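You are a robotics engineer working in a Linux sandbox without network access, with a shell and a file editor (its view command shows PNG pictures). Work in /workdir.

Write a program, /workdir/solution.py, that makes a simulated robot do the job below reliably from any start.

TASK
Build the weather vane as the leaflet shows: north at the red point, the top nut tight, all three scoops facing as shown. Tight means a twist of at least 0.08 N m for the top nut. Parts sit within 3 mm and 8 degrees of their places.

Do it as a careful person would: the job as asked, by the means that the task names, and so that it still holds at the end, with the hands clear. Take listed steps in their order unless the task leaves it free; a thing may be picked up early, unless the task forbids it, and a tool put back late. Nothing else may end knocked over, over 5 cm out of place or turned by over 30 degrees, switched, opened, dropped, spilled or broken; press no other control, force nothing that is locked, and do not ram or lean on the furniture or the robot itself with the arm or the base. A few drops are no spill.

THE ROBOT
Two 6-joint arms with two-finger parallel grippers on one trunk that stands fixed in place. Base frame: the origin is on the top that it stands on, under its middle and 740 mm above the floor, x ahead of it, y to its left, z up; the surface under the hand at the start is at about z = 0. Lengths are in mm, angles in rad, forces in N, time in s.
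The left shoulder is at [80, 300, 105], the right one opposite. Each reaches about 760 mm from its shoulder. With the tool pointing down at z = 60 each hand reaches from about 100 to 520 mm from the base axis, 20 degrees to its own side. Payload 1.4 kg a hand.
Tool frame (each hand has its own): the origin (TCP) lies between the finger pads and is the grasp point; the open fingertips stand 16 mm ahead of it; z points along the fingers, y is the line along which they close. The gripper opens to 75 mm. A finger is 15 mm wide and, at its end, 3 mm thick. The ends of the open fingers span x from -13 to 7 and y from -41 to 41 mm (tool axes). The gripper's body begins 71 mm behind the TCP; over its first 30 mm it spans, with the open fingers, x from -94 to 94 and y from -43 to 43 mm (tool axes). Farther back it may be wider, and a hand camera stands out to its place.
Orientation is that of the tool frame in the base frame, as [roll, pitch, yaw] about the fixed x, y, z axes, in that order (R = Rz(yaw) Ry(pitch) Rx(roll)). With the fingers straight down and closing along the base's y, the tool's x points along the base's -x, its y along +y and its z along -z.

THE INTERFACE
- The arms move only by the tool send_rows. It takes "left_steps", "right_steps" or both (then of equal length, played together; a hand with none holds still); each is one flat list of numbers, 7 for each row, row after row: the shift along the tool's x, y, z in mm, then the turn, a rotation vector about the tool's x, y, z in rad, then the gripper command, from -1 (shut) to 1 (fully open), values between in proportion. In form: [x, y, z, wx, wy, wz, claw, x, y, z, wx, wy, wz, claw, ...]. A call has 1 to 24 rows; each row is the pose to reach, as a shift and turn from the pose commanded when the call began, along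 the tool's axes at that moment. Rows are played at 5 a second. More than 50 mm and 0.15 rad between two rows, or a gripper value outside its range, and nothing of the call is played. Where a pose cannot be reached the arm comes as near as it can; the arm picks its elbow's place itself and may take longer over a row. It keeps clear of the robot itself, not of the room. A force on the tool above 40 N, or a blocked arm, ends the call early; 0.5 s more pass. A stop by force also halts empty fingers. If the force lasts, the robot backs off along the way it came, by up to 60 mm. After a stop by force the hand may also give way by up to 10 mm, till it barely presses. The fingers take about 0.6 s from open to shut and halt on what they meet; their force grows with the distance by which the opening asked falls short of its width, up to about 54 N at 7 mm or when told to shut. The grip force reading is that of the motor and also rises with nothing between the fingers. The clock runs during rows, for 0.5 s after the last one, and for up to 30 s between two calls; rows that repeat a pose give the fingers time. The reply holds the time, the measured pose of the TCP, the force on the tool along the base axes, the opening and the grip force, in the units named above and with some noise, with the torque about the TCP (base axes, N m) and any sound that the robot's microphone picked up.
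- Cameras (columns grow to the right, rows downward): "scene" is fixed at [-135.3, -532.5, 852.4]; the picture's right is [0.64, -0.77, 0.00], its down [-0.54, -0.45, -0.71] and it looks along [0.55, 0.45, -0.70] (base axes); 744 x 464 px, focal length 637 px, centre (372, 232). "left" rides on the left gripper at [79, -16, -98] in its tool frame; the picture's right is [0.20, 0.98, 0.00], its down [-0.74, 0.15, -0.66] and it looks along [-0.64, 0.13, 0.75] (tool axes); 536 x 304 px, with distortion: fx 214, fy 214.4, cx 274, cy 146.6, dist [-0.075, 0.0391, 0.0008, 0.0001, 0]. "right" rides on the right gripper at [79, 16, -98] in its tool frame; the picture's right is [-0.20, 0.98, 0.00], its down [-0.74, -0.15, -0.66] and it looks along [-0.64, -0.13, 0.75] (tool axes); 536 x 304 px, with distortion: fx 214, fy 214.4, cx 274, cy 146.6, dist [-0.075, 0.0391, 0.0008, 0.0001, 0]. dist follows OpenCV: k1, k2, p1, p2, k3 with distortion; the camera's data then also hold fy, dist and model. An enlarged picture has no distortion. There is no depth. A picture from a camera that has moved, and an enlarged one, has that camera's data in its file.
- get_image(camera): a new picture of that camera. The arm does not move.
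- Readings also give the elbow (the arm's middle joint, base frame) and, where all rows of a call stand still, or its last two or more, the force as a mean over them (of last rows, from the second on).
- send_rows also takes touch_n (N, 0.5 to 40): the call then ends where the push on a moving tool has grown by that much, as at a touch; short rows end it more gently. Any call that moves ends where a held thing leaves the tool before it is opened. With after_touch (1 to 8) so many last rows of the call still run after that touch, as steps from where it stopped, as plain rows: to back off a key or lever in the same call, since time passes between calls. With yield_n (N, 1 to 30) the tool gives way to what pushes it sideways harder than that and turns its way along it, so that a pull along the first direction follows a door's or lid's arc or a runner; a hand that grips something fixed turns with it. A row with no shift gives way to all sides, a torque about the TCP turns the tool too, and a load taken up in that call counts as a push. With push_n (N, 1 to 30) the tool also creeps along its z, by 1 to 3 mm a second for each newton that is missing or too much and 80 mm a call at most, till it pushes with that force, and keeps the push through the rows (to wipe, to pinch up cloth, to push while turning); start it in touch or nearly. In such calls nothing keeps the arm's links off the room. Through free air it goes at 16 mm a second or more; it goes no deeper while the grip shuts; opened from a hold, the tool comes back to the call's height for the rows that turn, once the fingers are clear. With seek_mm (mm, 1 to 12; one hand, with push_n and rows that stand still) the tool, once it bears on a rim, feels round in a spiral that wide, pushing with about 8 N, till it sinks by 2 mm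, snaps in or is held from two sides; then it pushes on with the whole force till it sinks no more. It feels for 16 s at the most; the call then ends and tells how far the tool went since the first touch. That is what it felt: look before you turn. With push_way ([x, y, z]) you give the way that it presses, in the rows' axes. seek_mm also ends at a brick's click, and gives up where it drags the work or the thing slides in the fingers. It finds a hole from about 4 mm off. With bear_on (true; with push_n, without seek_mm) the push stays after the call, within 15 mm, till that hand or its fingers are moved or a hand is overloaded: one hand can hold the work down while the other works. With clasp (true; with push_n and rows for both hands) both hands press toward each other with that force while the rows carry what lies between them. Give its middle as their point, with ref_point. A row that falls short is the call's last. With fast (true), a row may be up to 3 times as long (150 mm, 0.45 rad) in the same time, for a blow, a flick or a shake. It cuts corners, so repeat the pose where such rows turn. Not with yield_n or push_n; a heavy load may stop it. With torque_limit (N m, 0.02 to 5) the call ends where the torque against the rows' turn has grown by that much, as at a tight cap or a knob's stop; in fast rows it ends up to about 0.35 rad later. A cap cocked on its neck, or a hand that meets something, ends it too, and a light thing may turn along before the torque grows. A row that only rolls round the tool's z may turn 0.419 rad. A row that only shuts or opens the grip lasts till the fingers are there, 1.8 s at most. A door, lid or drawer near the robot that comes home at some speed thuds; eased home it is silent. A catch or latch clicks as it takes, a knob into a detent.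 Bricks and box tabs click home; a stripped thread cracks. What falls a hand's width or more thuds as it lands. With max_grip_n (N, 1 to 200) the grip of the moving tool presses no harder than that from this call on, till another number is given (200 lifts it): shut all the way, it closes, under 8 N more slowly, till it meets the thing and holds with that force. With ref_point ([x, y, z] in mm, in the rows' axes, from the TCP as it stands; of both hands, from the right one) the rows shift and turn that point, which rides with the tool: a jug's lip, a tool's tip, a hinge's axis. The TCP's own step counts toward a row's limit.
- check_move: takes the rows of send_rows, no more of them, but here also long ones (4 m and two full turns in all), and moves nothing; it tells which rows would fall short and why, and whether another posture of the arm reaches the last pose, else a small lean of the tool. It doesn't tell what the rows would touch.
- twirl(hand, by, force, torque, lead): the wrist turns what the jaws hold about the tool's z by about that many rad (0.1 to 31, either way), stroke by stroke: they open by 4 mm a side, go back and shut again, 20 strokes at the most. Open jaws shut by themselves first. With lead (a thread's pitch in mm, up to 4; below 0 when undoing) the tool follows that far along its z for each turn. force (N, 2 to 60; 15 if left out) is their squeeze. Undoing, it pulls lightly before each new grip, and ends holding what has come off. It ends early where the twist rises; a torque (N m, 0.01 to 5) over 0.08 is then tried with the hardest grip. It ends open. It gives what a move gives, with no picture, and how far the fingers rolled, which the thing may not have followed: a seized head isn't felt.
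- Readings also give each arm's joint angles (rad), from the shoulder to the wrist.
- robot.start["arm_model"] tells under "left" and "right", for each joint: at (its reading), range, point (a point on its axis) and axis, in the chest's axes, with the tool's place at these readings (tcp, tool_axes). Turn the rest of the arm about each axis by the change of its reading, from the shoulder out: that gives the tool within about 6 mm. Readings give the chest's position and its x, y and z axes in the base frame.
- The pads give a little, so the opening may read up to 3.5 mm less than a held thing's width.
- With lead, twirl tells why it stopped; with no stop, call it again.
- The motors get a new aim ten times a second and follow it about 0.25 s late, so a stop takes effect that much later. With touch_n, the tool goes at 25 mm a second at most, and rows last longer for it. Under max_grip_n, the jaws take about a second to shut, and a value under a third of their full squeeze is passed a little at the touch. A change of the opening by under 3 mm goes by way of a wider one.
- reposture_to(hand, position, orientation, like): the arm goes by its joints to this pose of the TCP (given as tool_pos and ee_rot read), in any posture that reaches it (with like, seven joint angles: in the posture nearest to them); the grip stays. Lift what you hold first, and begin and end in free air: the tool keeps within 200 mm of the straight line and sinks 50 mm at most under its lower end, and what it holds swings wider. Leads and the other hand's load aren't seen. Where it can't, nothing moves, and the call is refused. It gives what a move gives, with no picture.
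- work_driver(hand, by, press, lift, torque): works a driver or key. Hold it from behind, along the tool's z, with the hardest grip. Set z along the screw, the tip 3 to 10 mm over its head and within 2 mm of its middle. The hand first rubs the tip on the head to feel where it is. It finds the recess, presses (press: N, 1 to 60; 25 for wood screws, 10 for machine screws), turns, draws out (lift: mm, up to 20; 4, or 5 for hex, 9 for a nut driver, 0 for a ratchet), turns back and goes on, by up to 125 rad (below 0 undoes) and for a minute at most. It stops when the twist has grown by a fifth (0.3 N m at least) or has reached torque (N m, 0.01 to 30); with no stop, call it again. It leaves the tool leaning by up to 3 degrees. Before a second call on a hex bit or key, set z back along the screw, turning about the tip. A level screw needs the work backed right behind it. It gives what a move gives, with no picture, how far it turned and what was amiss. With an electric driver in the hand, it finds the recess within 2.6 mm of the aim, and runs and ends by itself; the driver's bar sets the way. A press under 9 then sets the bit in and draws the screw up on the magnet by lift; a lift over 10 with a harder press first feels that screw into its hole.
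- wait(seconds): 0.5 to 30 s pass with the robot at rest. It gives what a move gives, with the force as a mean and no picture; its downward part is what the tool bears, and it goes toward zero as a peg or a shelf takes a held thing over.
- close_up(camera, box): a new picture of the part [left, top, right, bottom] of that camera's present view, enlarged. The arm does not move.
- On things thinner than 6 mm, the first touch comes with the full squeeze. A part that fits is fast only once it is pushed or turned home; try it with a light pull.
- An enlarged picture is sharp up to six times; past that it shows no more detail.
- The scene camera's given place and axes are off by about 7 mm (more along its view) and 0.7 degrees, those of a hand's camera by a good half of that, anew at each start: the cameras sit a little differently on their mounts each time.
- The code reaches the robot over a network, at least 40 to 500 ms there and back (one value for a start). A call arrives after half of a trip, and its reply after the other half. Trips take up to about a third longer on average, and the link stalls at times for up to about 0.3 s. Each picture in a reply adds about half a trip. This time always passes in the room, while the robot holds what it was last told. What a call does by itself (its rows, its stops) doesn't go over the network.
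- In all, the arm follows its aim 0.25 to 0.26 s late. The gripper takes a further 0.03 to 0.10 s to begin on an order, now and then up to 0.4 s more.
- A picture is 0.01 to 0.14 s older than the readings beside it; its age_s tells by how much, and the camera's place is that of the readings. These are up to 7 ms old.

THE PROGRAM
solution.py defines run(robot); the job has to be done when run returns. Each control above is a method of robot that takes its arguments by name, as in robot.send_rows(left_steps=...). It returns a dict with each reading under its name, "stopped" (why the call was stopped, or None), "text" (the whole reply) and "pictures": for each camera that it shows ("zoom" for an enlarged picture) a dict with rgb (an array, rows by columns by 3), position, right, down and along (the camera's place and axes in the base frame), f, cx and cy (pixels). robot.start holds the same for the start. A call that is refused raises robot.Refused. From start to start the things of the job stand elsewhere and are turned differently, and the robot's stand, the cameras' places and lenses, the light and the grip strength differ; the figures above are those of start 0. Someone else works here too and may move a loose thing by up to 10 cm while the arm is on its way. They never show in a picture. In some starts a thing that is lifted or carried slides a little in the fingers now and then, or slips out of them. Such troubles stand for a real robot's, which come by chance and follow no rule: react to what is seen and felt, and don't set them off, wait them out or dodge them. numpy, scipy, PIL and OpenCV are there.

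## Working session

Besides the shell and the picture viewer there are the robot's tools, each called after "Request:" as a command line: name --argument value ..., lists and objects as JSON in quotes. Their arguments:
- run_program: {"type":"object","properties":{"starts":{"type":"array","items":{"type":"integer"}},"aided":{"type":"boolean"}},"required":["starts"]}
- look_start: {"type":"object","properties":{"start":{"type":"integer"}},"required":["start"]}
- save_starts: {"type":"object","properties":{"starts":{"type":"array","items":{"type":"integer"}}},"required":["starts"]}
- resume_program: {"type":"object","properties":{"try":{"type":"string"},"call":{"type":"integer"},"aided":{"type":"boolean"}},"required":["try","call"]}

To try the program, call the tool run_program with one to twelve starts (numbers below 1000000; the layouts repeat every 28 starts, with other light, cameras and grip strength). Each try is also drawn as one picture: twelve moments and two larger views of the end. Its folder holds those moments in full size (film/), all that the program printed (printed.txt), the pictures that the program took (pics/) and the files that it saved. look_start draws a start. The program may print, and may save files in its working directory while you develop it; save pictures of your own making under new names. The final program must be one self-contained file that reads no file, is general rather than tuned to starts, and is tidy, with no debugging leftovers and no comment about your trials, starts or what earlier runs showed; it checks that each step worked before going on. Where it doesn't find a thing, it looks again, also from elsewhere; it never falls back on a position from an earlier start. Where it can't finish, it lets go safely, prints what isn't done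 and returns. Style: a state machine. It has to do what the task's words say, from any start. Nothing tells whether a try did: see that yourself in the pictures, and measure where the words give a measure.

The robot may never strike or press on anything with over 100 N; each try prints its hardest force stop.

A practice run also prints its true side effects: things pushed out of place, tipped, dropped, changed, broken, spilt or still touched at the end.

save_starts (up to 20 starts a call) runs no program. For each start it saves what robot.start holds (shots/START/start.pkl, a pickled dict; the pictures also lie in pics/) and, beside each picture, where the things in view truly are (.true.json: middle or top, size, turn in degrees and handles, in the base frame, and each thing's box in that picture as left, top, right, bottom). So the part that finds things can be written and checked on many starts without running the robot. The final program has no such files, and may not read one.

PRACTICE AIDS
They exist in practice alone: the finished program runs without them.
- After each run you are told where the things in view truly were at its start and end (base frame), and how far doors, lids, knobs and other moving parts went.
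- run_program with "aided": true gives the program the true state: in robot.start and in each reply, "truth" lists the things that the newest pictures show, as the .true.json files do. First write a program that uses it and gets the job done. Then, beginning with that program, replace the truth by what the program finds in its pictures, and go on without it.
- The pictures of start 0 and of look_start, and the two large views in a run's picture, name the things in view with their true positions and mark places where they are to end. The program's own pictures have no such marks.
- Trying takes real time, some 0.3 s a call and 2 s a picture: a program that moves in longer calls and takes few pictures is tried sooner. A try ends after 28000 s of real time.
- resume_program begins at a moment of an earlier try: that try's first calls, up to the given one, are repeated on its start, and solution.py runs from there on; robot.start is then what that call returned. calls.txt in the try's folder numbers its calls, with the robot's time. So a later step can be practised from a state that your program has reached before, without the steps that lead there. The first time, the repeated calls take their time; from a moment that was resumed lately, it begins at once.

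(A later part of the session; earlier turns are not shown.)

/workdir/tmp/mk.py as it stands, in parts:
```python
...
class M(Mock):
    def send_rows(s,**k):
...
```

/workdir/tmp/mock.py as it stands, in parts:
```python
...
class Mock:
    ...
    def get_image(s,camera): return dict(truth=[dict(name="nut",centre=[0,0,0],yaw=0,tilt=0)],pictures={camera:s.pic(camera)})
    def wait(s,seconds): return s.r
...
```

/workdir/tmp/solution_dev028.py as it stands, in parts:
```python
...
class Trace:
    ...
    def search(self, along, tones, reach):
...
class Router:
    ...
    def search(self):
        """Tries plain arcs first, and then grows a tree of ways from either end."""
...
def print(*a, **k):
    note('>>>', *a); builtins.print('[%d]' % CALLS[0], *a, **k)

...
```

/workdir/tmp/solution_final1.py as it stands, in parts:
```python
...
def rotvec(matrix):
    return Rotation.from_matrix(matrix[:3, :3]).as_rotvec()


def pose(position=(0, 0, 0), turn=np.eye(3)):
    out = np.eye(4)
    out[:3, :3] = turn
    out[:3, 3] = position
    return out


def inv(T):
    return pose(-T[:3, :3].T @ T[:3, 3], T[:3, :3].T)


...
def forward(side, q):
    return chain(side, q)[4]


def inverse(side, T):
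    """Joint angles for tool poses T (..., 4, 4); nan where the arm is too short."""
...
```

View /workdir/runs/029_start222/film.png

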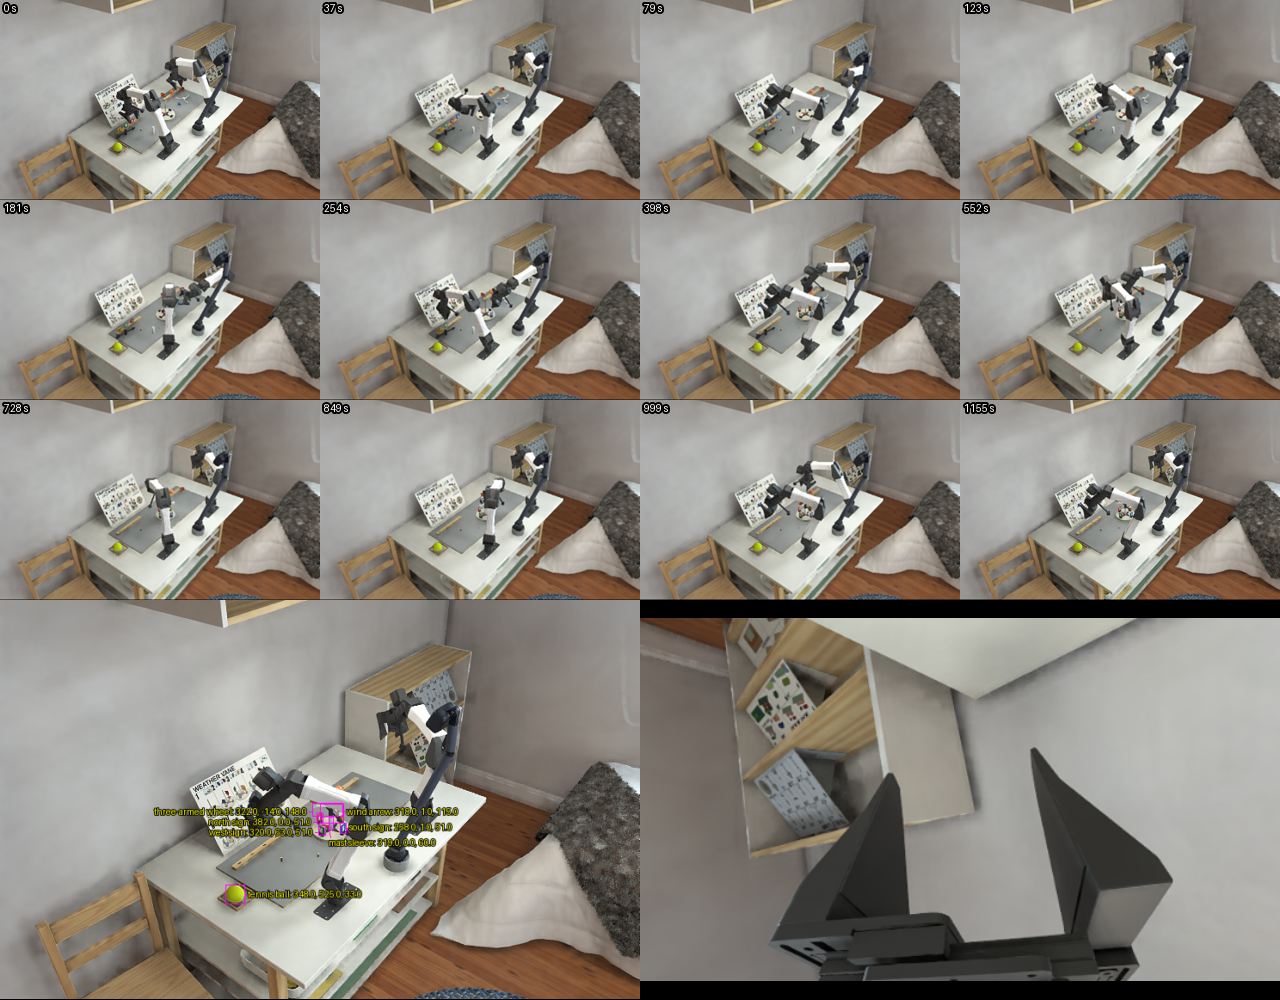

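View /workdir/runs/029_start217/film.png

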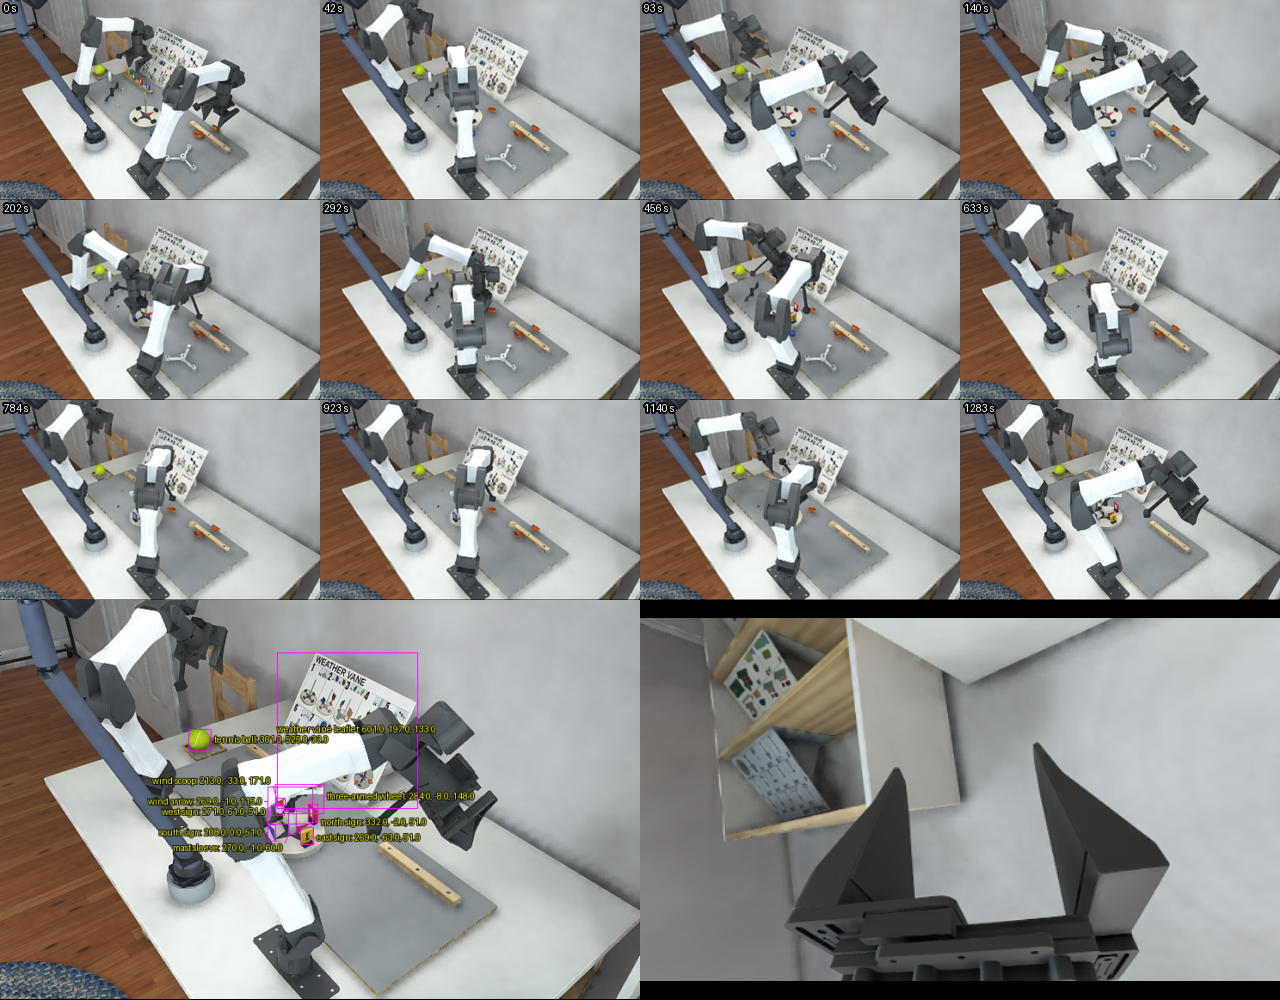

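```bash
cd /workdir; ls runs/029_start222 runs/029_start222/film; ls runs/029_start222/pics | tail -8; tail -12 runs/029_start222/calls.txt | cut -c1-300; grep -n -i "left the tool\|stopped" runs/029_start2*/calls.txt | cut -c1-260 | head
```

```text
runs/029_start222:
calls.txt
film
film.png
pics
printed.txt
solution.py

runs/029_start222/film:
00_0s.png
01_37s.png
02_79s.png
03_123s.png
04_181s.png
05_254s.png
06_398s.png
07_552s.png
08_728s.png
09_849s.png
10_999s.png
11_1155s.png
593_zoom.json
593_zoom.png
594_zoom.json
594_zoom.png
595_zoom.json
595_zoom.png
596_zoom.json
596_zoom.png
530 1137.5 s close_up
531 1138.4 s close_up
532 1139.6 s close_up
533 1140.9 s close_up
534 1144.1 s send_rows
535 1145.5 s send_rows
536 1145.7 s close_up
537 1146.2 s close_up
538 1146.7 s close_up
539 1147.1 s close_up
540 1151.3 s send_rows
541 1154.6 s send_rows
```

```bash
cd /workdir; cat > tmp/lastpics.py <<'EOF'
import sys, glob, cv2, numpy as np, re
def pics(run):
    return sorted(glob.glob(f'runs/{run}/pics/*_zoom.png'), key=lambda p:int(re.search(r'/(\d+)_zoom',p).group(1)))
def sheet(paths, cols, out, w=400):
    ims=[]
    for p in paths:
        im=cv2.imread(p); im=cv2.resize(im,(w,int(w*304/536)),interpolation=cv2.INTER_AREA)
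        cv2.putText(im,p.split('start')[1].replace('/pics/',' ').replace('_zoom.png',''),(4,16),0,0.5,(0,255,255),1); ims.append(im)
    while len(ims)%cols: ims.append(ims[0]*0)
    cv2.imwrite(out,np.vstack([np.hstack(ims[i:i+cols]) for i in range(0,len(ims),cols)]))
if __name__=='__main__':
    sheet(pics('029_start222')[-12:],3,'tmp/a.png',480); sheet(pics('029_start217')[-12:],3,'tmp/b.png',480)
EOF
python3 tmp/lastpics.py; ls runs/029_start222/pics | wc -l; ls runs/029_start222/pics | sed 's/^[0-9]*_//' | sort | uniq -c; cat runs/029_start222/pics/596_zoom.json
```

```text
286
      3 left.json
      3 left.png
      3 right.json
      3 right.png
      1 scene.json
      1 scene.png
    136 zoom.json
    136 zoom.png
{"position": [287.2, -285.3, 178.4], "right": [-0.7742, 0.6291, -0.0696], "down": [0.0382, 0.1561, 0.987], "along": [0.6317, 0.7615, -0.1449], "f": 565.0, "cx": -173.0, "cy": 400.9, "age_s": 0.023}
```

View /workdir/tmp/a.png

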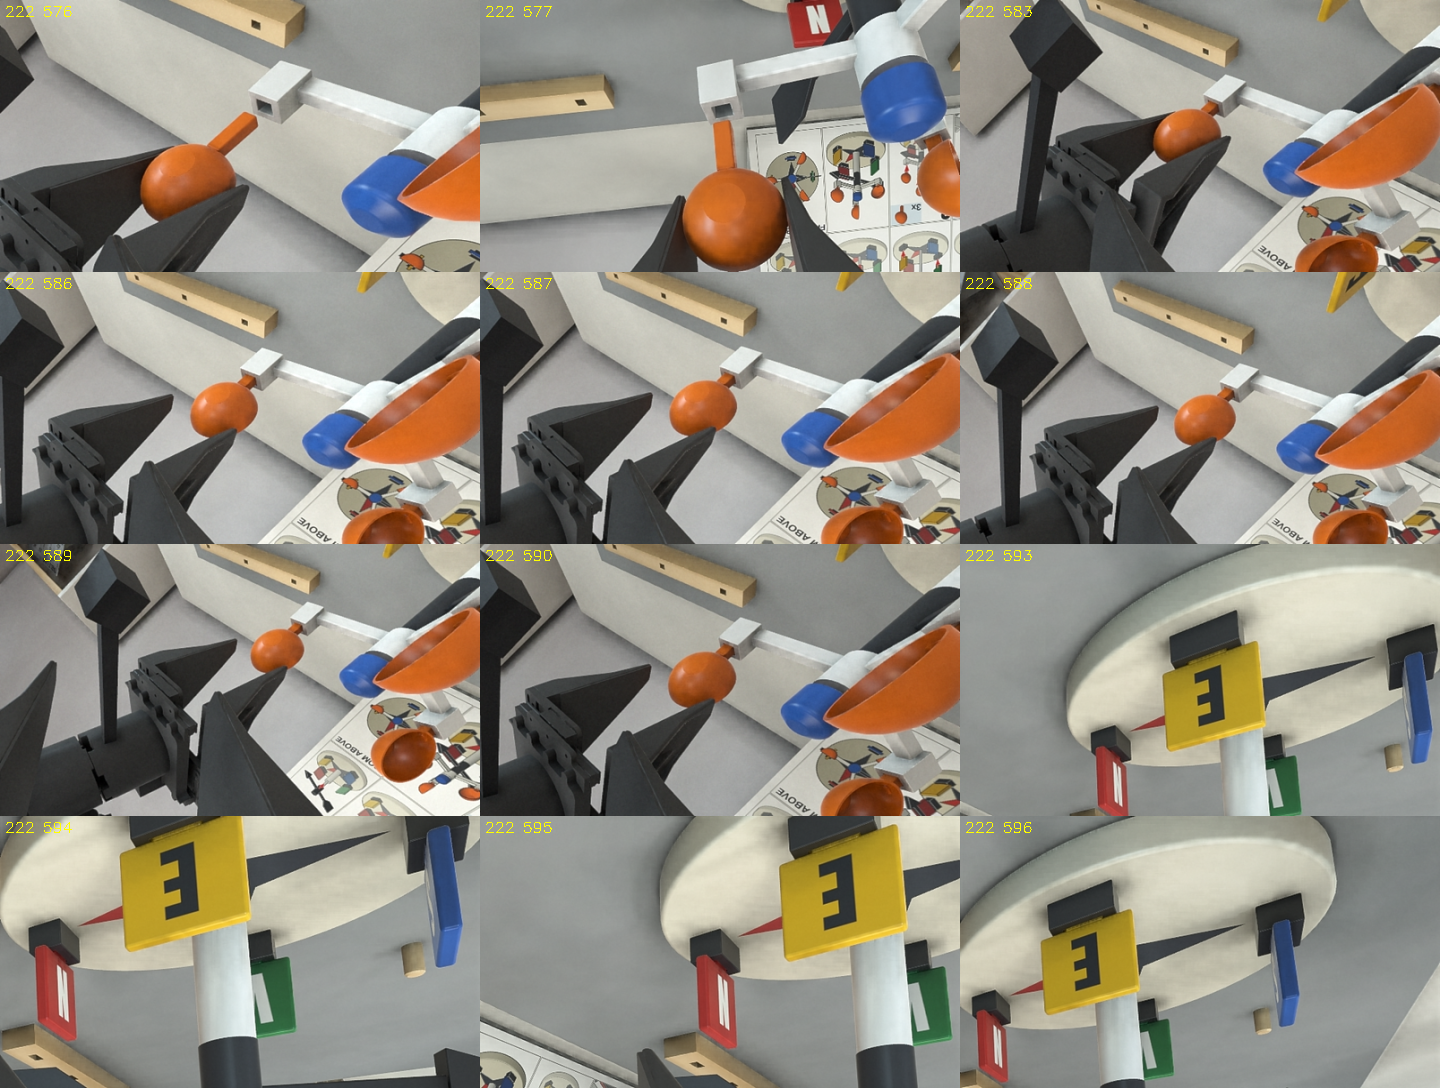

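View /workdir/tmp/b.png

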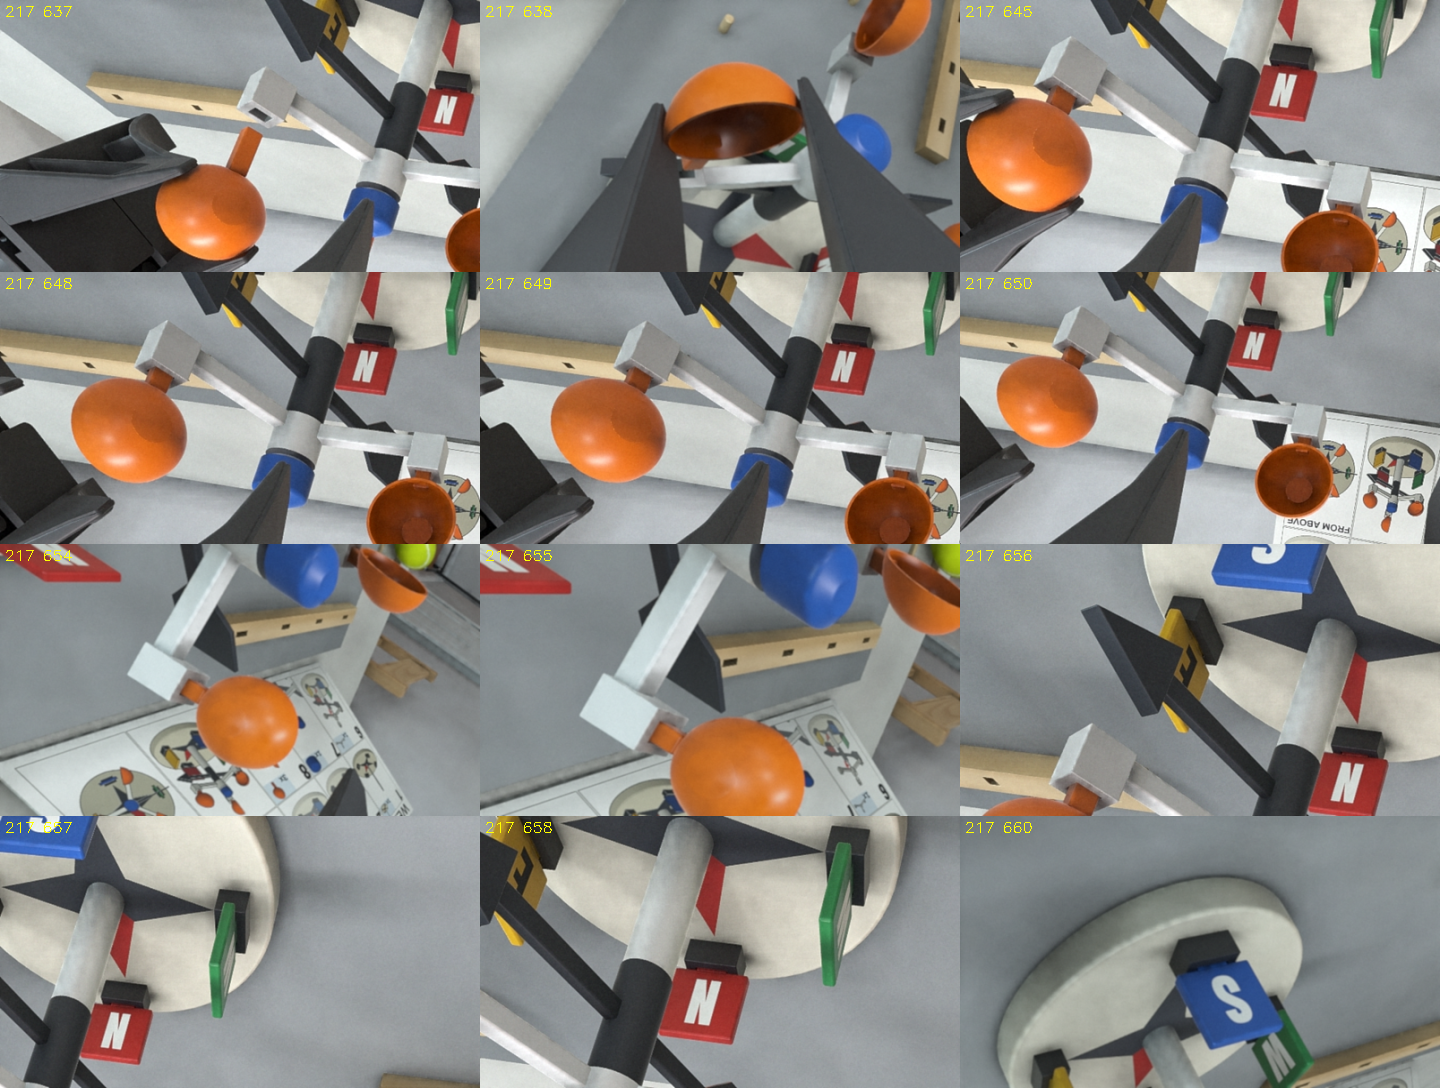

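```bash
cd /workdir; cmp solution.py tmp/solution_final1.py && echo same; tail -1 runs/029_start217/calls.txt; tail -1 runs/029_start222/calls.txt
cat src/a_geom.py src/b_shape.py src/e_kin.py > solution.py; cat >> solution.py <<'EOF'


def run(robot):
    r = robot.wait(seconds=0.5)
    for name, side in (('left', 1), ('right', -1)):
        T0 = pose(r[f'{name}_tool_pos'], Rotation.from_euler('xyz', r[f'{name}_ee_rot']).as_matrix())
        q0 = inverse(side, T0)
        q1 = q0 + np.array([-0.75 * side, 0, 0, 0.3, 0, 0])
        steps = []
        for q in np.linspace(q0, q1, 17)[1:]:
            S = inv(T0) @ forward(side, q)
            steps += [*S[:3, 3], *rotvec(S), 1.0]
        r = robot.send_rows(**{f'{name}_steps': [float(v) for v in steps]})
        print(name, np.round(r[f'{name}_tool_pos']), r['stopped'])
        for camera in (name, 'scene'):
            for t in robot.get_image(camera=camera).get('truth', []):
                if 'scoop' in str(t) or 'nut' in str(t):
                    print(camera, str(t)[:150])
EOF
python3 - <<'EOF'
import sys; sys.path.insert(0,'.')
from solution import *
for side in (1,-1):
    q0=np.array([0.45*side,-0.35,1.6,1.1,0,0]); q1=q0+np.array([-0.75*side,0,0,0.3,0,0])
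    print(forward(side,q0)[:3,3].round(), forward(side,q1)[:3,3].round(), forward(side,q1)[:3,2].round(2))
EOF
rm -rf __pycache__
```

```text
same
603 1283.1 s send_rows
541 1154.6 s send_rows
[315. 423. 287.] [268. 236. 255.] [ 0.45 -0.14 -0.88]
[ 315. -423.  287.] [ 268. -236.  255.] [ 0.45  0.14 -0.88]
```

Request:
resume_program --try "029_start222" --call 541 --aided true

```text
start 222: the program ran to its end; ended at 1165 s after 7 calls; force stops 0; side effects: none; picture: runs/030_start222/film.png
truly, at the start (base frame, mm): north sign middle [465.0, 250.0, 38.0], turned -90.0 degrees; east sign middle [465.0, 390.0, 38.0], turned -90.0 degrees; south sign middle [465.0, 180.0, 38.0], turned -90.0 degrees; west sign middle [465.0, 320.0, 38.0], turned -90.0 degrees; mast sleeve middle [257.0, 233.0, 44.0], turned 28.0 degrees; wind arrow middle [415.0, 372.0, 34.0], turned -100.0 degrees; three-armed wheel middle [335.0, -305.0, 21.0], turned -90.0 degrees; wind scoop middle [518.0, -226.0, 19.0], turned 101.0 degrees; wind scoop middle [462.0, -280.0, 44.0], turned -90.0 degrees; wind scoop middle [437.0, -411.0, 19.0], turned 6.0 degrees; top nut middle [322.0, -204.0, 22.0], turned -77.0 degrees; tennis ball middle [348.0, 525.0, 33.0], turned 90.0 degrees; weather vane leaflet middle [663.0, 170.0, 133.0], turned -90.0 degrees; grey play board middle [360.0, 0.0, 16.0], turned -90.0 degrees; compass base middle [320.0, 0.0, 90.0], turned -90.0 degrees
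truly, at the end (base frame, mm): north sign middle [382.0, 0.0, 51.0], turned -90.0 degrees; east sign middle [319.0, -61.0, 51.0], turned 180.0 degrees; west sign middle [320.0, 63.0, 51.0], turned 180.0 degrees; mast sleeve middle [319.0, 0.0, 60.0], turned 0.0 degrees; wind arrow middle [318.0, 1.0, 115.0], turned 158.0 degrees; three-armed wheel middle [322.0, -14.0, 148.0], turned -81.0 degrees; wind scoop middle [259.0, 28.0, 171.0], turned 159.0 degrees; wind scoop middle [327.0, -65.0, 171.0], turned -81.0 degrees; wind scoop middle [372.0, 40.0, 171.0], turned 39.0 degrees; top nut middle [320.0, 0.0, 170.0], turned -41.0 degrees; compass base middle [320.0, 0.0, 90.0], turned -91.0 degrees; grey play board middle [360.0, 0.0, 16.0], turned -90.0 degrees; tennis ball middle [348.0, 525.0, 33.0], turned 90.0 degrees; weather vane leaflet middle [663.0, 170.0, 133.0], turned -90.0 degrees
left [270. 237. 255.] None
left {'name': 'wind scoop', 'centre': [259.0, 28.0, 171.0], 'size': [40.0, 20.0, 58.0], 'yaw': 159.0, 'tilt': 3, 'foot_top_z': [141.0, 201.0]}
left {'name': 'wind scoop', 'centre': [327.0, -65.0, 171.0], 'size': [40.0, 20.0, 58.0], 'yaw': -81.0, 'tilt': 0, 'foot_top_z': [142.0, 200.0]}
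left {'name': 'wind scoop', 'centre': [372.0, 40.0, 171.0], 'size': [40.0, 20.0, 58.0], 'yaw': 39.0, 'tilt': 0, 'foot_top_z': [142.0, 200.0]}
left {'name': 'top nut', 'centre': [320.0, 0.0, 170.0], 'size': [26.0, 26.0, 22.0], 'yaw': -41.0, 'tilt': 0, 'foot_top_z': [159.0, 181.0]}
scene {'name': 'wind scoop', 'centre': [259.0, 28.0, 171.0], 'size': [40.0, 20.0, 58.0], 'yaw': 159.0, 'tilt': 3, 'foot_top_z': [141.0, 201.0]}
scene {'name': 'wind scoop', 'centre': [327.0, -65.0, 171.0], 'size': [40.0, 20.0, 58.0], 'yaw': -81.0, 'tilt': 0, 'foot_top_z': [142.0, 200.0]}
scene {'name': 'wind scoop', 'centre': [372.0, 40.0, 171.0], 'size': [40.0, 20.0, 58.0], 'yaw': 39.0, 'tilt': 0, 'foot_top_z': [142.0, 200.0]}
scene {'name': 'top nut', 'centre': [320.0, 0.0, 170.0], 'size': [26.0, 26.0, 22.0], 'yaw': -41.0, 'tilt': 0, 'foot_top_z': [159.0, 181.0]}
right [ 270. -236.  255.] None
right {'name': 'wind scoop', 'centre': [259.0, 28.0, 171.0], 'size': [40.0, 20.0, 58.0], 'yaw': 159.0, 'tilt': 3, 'foot_top_z': [141.0, 201.0]}
right {'name': 'wind scoop', 'centre': [327.0, -65.0, 171.0], 'size': [40.0, 20.0, 58.0], 'yaw': -81.0, 'tilt': 0, 'foot_top_z': [142.0, 200.0]}
right {'name': 'wind scoop', 'centre': [372.0, 40.0, 171.0], 'size': [40.0, 20.0, 58.0], 'yaw': 39.0, 'tilt': 0, 'foot_top_z': [142.0, 200.0]}
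right {'name': 'top nut', 'centre': [320.0, 0.0, 170.0], 'size': [26.0, 26.0, 22.0], 'yaw': -41.0, 'tilt': 0, 'foot_top_z': [159.0, 181.0]}
scene {'name': 'wind scoop', 'centre': [259.0, 28.0, 171.0], 'size': [40.0, 20.0, 58.0], 'yaw': 159.0, 'tilt': 3, 'foot_top_z': [141.0, 201.0]}
scene {'name': 'wind scoop', 'centre': [327.0, -65.0, 171.0], 'size': [40.0, 20.0, 58.0], 'yaw': -81.0, 'tilt': 0, 'foot_top_z': [142.0, 200.0]}
scene {'name': 'wind scoop', 'centre': [372.0, 40.0, 171.0], 'size': [40.0, 20.0, 58.0], 'yaw': 39.0, 'tilt': 0, 'foot_top_z': [142.0, 200.0]}
scene {'name': 'top nut', 'centre': [320.0, 0.0, 170.0], 'size': [26.0, 26.0, 22.0], 'yaw': -41.0, 'tilt': 0, 'foot_top_z': [159.0, 181.0]}
```

Request:
resume_program --try "029_start217" --call 603 --aided true

```text
start 217: the program ran to its end; ended at 1293 s after 7 calls; force stops 0; side effects: none; picture: runs/031_start217/film.png
truly, at the start (base frame, mm): north sign middle [415.0, 250.0, 38.0], turned -90.0 degrees; east sign middle [415.0, 390.0, 38.0], turned -90.0 degrees; south sign middle [415.0, 180.0, 38.0], turned -90.0 degrees; west sign middle [415.0, 320.0, 38.0], turned -90.0 degrees; mast sleeve middle [303.0, 404.0, 44.0], turned -114.0 degrees; wind arrow middle [237.0, 268.0, 34.0], turned -144.0 degrees; three-armed wheel middle [253.0, -299.0, 21.0], turned 25.0 degrees; wind scoop middle [407.0, -33.0, 19.0], turned -46.0 degrees; wind scoop middle [386.0, -241.0, 19.0], turned -7.0 degrees; wind scoop middle [481.0, -266.0, 17.0], turned -96.0 degrees; top nut middle [225.0, -115.0, 22.0], turned -177.0 degrees; weather vane leaflet middle [601.0, 197.0, 133.0], turned -91.0 degrees; tennis ball middle [301.0, 525.0, 33.0], turned 101.0 degrees; grey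 play board middle [310.0, 0.0, 16.0], turned -90.0 degrees; compass base middle [270.0, 0.0, 90.0], turned -90.0 degrees
truly, at the end (base frame, mm): north sign middle [332.0, -2.0, 51.0], turned -90.0 degrees; east sign middle [269.0, -63.0, 51.0], turned 178.0 degrees; west sign middle [271.0, 61.0, 51.0], turned 178.0 degrees; mast sleeve middle [270.0, -1.0, 60.0], turned -168.0 degrees; wind arrow middle [269.0, -1.0, 115.0], turned -160.0 degrees; three-armed wheel middle [284.0, -8.0, 148.0], turned -29.0 degrees; wind scoop middle [213.0, -33.0, 171.0], turned -148.0 degrees; wind scoop middle [327.0, -35.0, 171.0], turned -29.0 degrees; wind scoop middle [273.0, 65.0, 171.0], turned 91.0 degrees; top nut middle [270.0, -1.0, 170.0], turned 158.0 degrees; compass base middle [270.0, -1.0, 90.0], turned -91.0 degrees; grey play board middle [310.0, 0.0, 16.0], turned -90.0 degrees; tennis ball middle [301.0, 525.0, 33.0], turned 101.0 degrees; weather vane leaflet middle [601.0, 197.0, 133.0], turned -91.0 degrees
left [267. 238. 254.] None
left {'name': 'wind scoop', 'centre': [213.0, -33.0, 171.0], 'size': [40.0, 20.0, 58.0], 'yaw': -148.0, 'tilt': 0, 'foot_top_z': [142.0, 200.0]}
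left {'name': 'wind scoop', 'centre': [327.0, -35.0, 171.0], 'size': [40.0, 20.0, 58.0], 'yaw': -29.0, 'tilt': 0, 'foot_top_z': [142.0, 200.0]}
left {'name': 'wind scoop', 'centre': [273.0, 65.0, 171.0], 'size': [40.0, 20.0, 58.0], 'yaw': 91.0, 'tilt': 3, 'foot_top_z': [141.0, 201.0]}
left {'name': 'top nut', 'centre': [270.0, -1.0, 170.0], 'size': [26.0, 26.0, 22.0], 'yaw': 158.0, 'tilt': 0, 'foot_top_z': [159.0, 181.0]}
scene {'name': 'wind scoop', 'centre': [213.0, -33.0, 171.0], 'size': [40.0, 20.0, 58.0], 'yaw': -148.0, 'tilt': 0, 'foot_top_z': [142.0, 200.0]}
scene {'name': 'wind scoop', 'centre': [327.0, -35.0, 171.0], 'size': [40.0, 20.0, 58.0], 'yaw': -29.0, 'tilt': 0, 'foot_top_z': [142.0, 200.0]}
scene {'name': 'wind scoop', 'centre': [273.0, 65.0, 171.0], 'size': [40.0, 20.0, 58.0], 'yaw': 91.0, 'tilt': 3, 'foot_top_z': [141.0, 201.0]}
scene {'name': 'top nut', 'centre': [270.0, -1.0, 170.0], 'size': [26.0, 26.0, 22.0], 'yaw': 158.0, 'tilt': 0, 'foot_top_z': [159.0, 181.0]}
right [ 267. -238.  255.] None
right {'name': 'wind scoop', 'centre': [213.0, -33.0, 171.0], 'size': [40.0, 20.0, 58.0], 'yaw': -148.0, 'tilt': 0, 'foot_top_z': [142.0, 200.0]}
right {'name': 'wind scoop', 'centre': [327.0, -35.0, 171.0], 'size': [40.0, 20.0, 58.0], 'yaw': -29.0, 'tilt': 0, 'foot_top_z': [142.0, 200.0]}
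right {'name': 'wind scoop', 'centre': [273.0, 65.0, 171.0], 'size': [40.0, 20.0, 58.0], 'yaw': 91.0, 'tilt': 3, 'foot_top_z': [141.0, 201.0]}
right {'name': 'top nut', 'centre': [270.0, -1.0, 170.0], 'size': [26.0, 26.0, 22.0], 'yaw': 158.0, 'tilt': 0, 'foot_top_z': [159.0, 181.0]}
scene {'name': 'wind scoop', 'centre': [213.0, -33.0, 171.0], 'size': [40.0, 20.0, 58.0], 'yaw': -148.0, 'tilt': 0, 'foot_top_z': [142.0, 200.0]}
scene {'name': 'wind scoop', 'centre': [327.0, -35.0, 171.0], 'size': [40.0, 20.0, 58.0], 'yaw': -29.0, 'tilt': 0, 'foot_top_z': [142.0, 200.0]}
scene {'name': 'wind scoop', 'centre': [273.0, 65.0, 171.0], 'size': [40.0, 20.0, 58.0], 'yaw': 91.0, 'tilt': 3, 'foot_top_z': [141.0, 201.0]}
scene {'name': 'top nut', 'centre': [270.0, -1.0, 170.0], 'size': [26.0, 26.0, 22.0], 'yaw': 158.0, 'tilt': 0, 'foot_top_z': [159.0, 181.0]}
```

```bash
cd /workdir; cp tmp/solution_final1.py solution.py; cmp solution.py runs/029_start214/solution.py && echo restored; python3 - <<'EOF'
import sys; sys.path.insert(0,'tmp')
from lastpics import *
for r in ('214','219','223'): print(r, len(pics('029_start'+r)))
p=pics('029_start214'); sheet(p[len(p)//4::2][:64],8,'tmp/a.png',230)
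EOF
```

```text
restored
214 172
219 168
223 190
```

View /workdir/tmp/a.png

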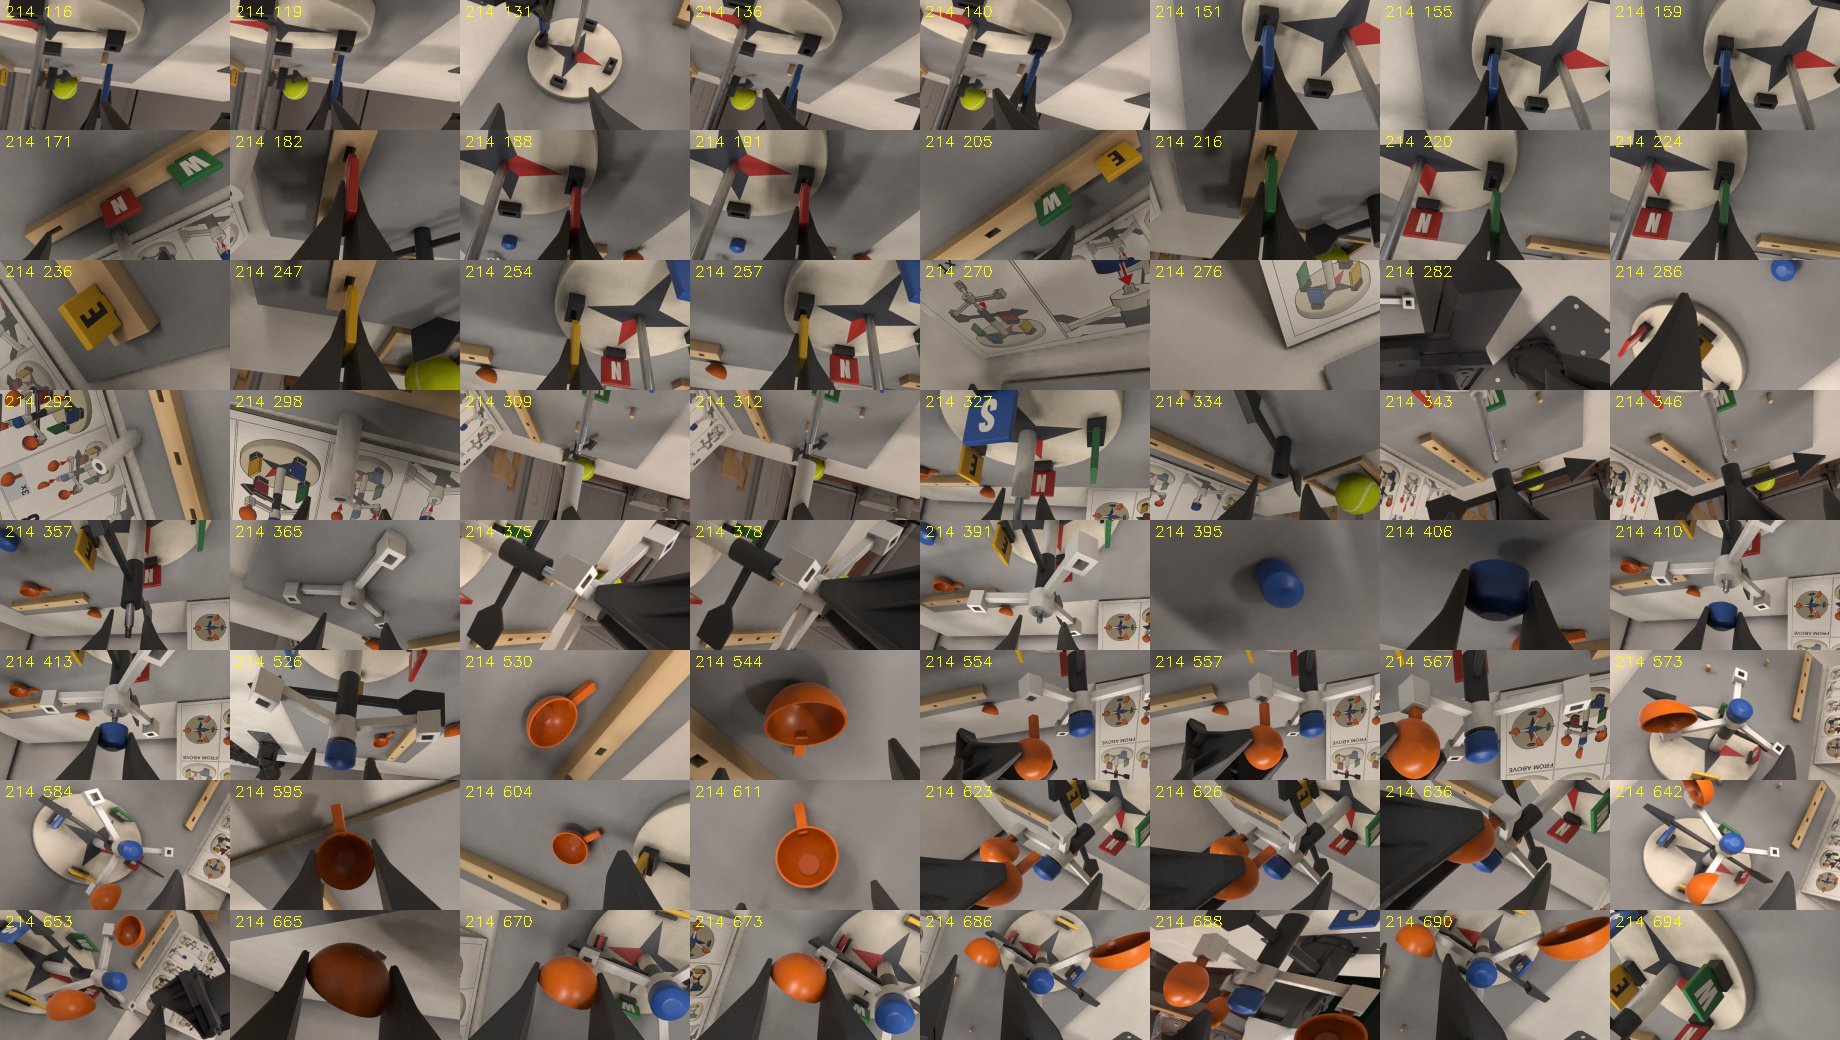

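```bash
cd /workdir; python3 - <<'EOF'
import sys; sys.path.insert(0,'tmp')
from lastpics import *
p=pics('029_start219'); sheet(p[52:164:2][:56],8,'tmp/a.png',230)
p=pics('029_start223'); sheet(p[92:148],8,'tmp/b.png',230)
EOF
```

```text
(no output)
```

View /workdir/tmp/a.png

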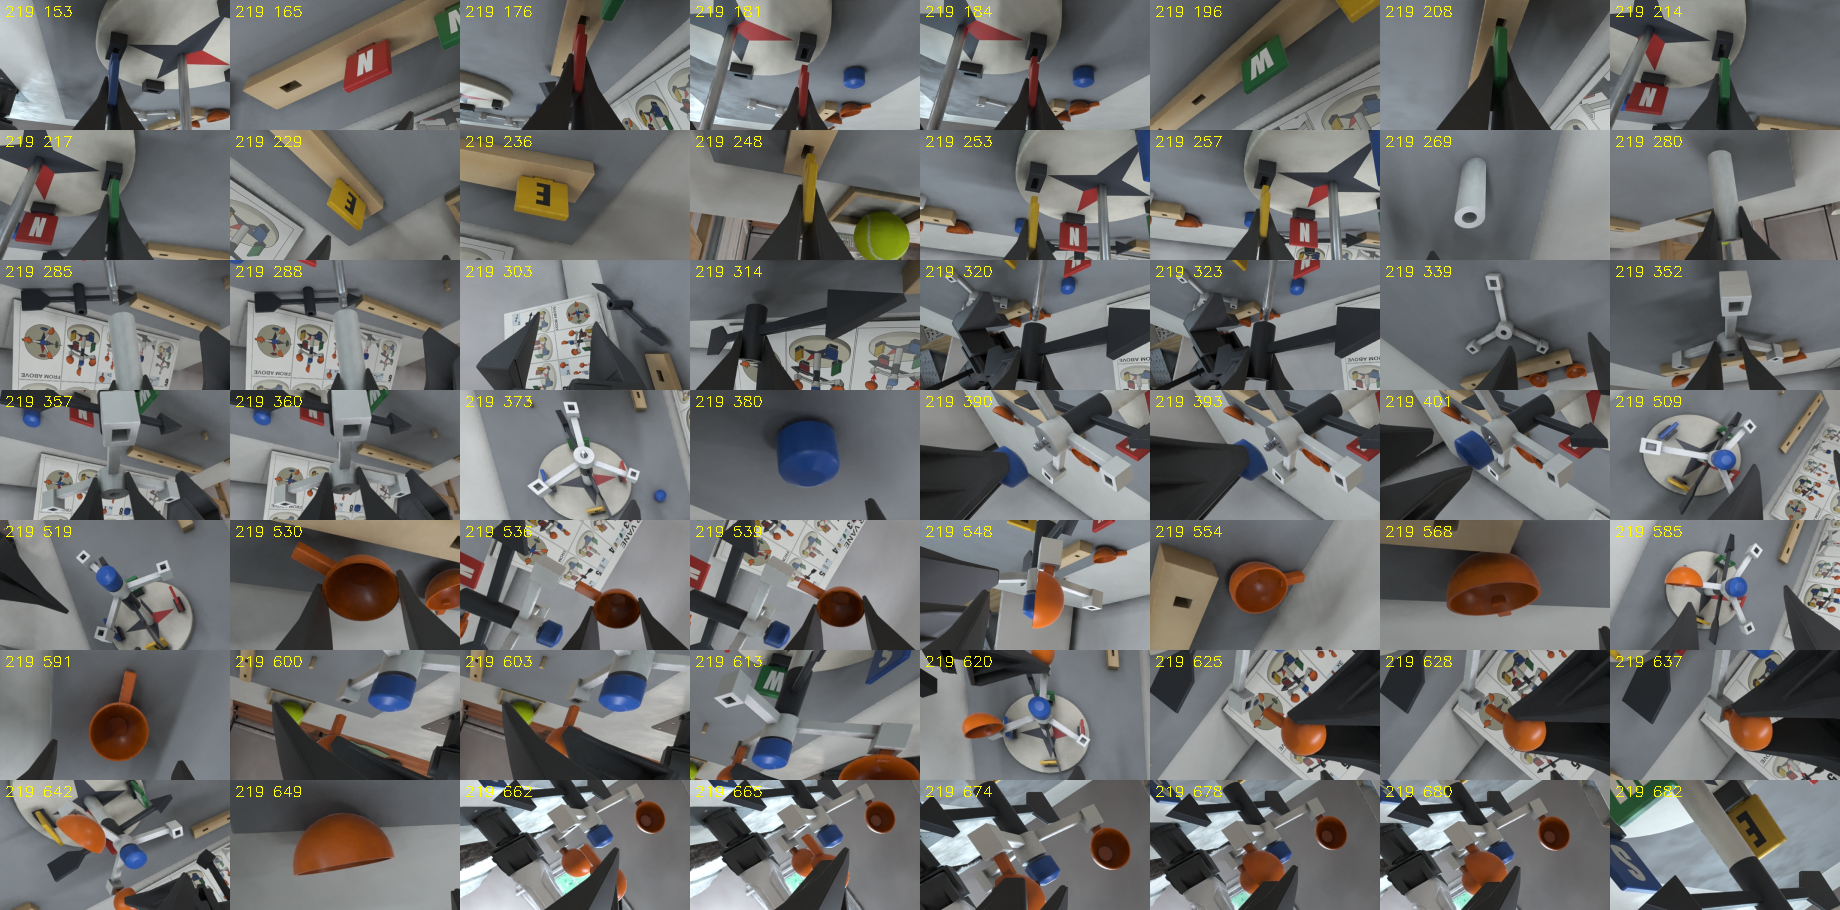

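View /workdir/tmp/b.png

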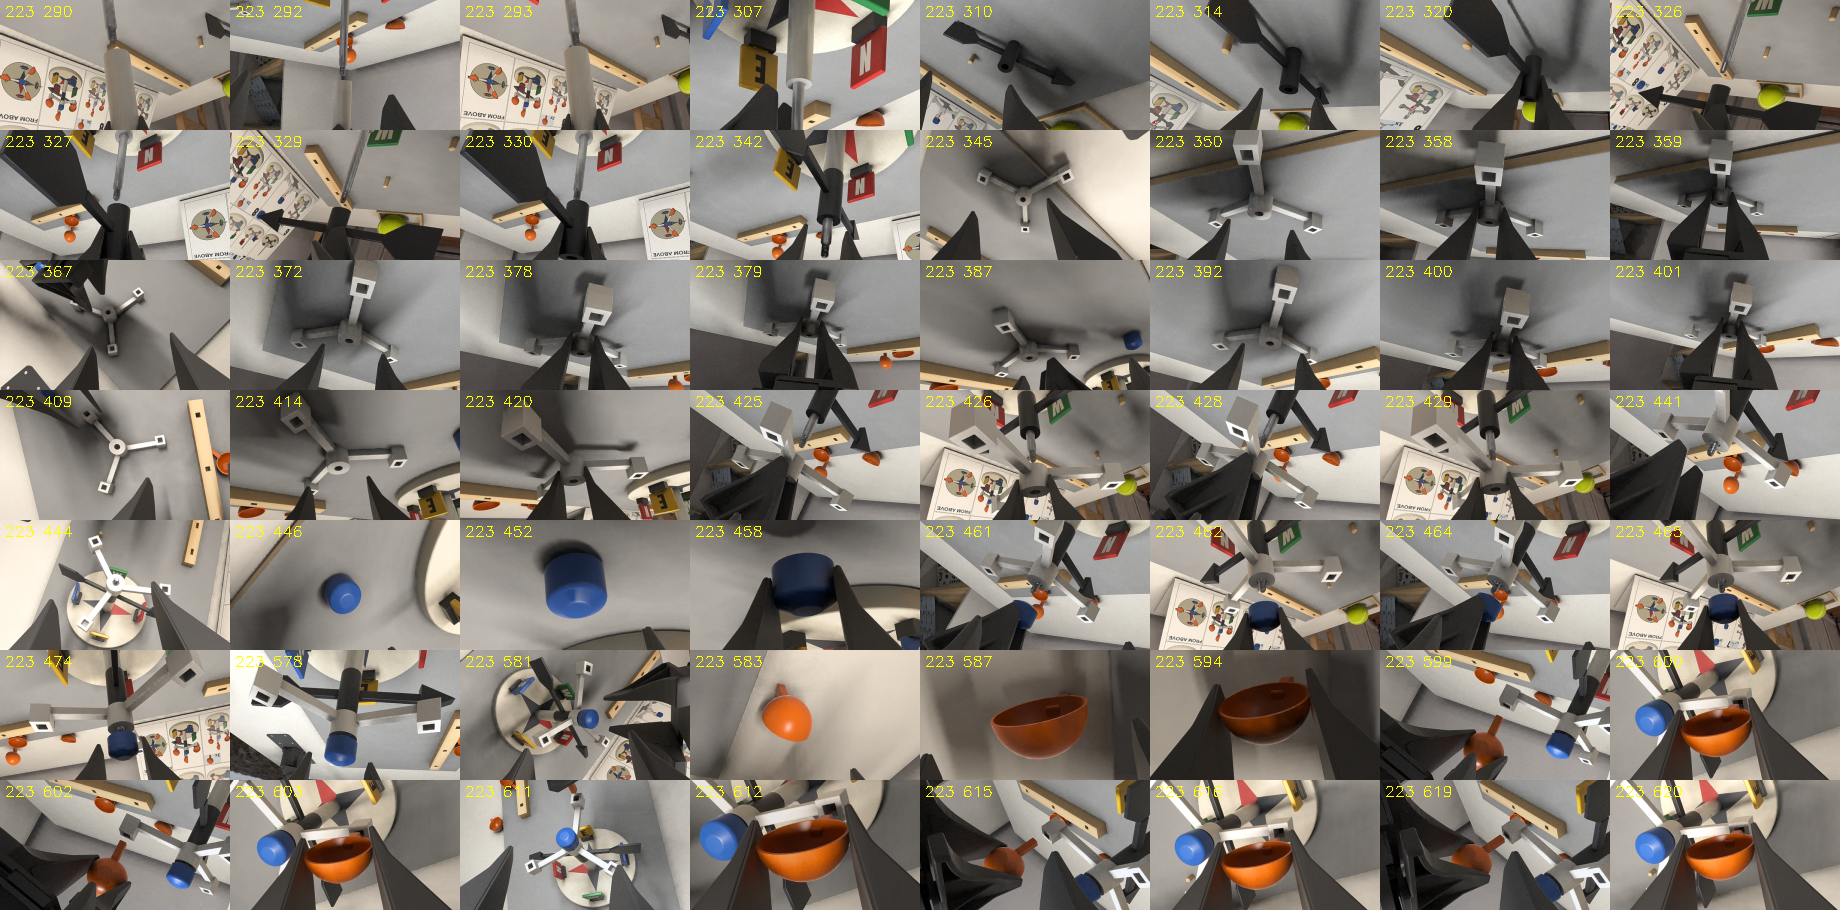

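```bash
cd /workdir; for d in runs/029_start2*; do cmp solution.py $d/solution.py || echo DIFF $d; done; python3 -m py_compile solution.py && echo compiles; rm -rf __pycache__; grep -cE "truth|pickle|traceback|checkpoint|\bopen\(" solution.py; grep -c "does not go in" runs/029_start2*/printed.txt | grep -vc ":0"; wc -l solution.py
```

```text
compiles
0
8
2962 solution.py
```

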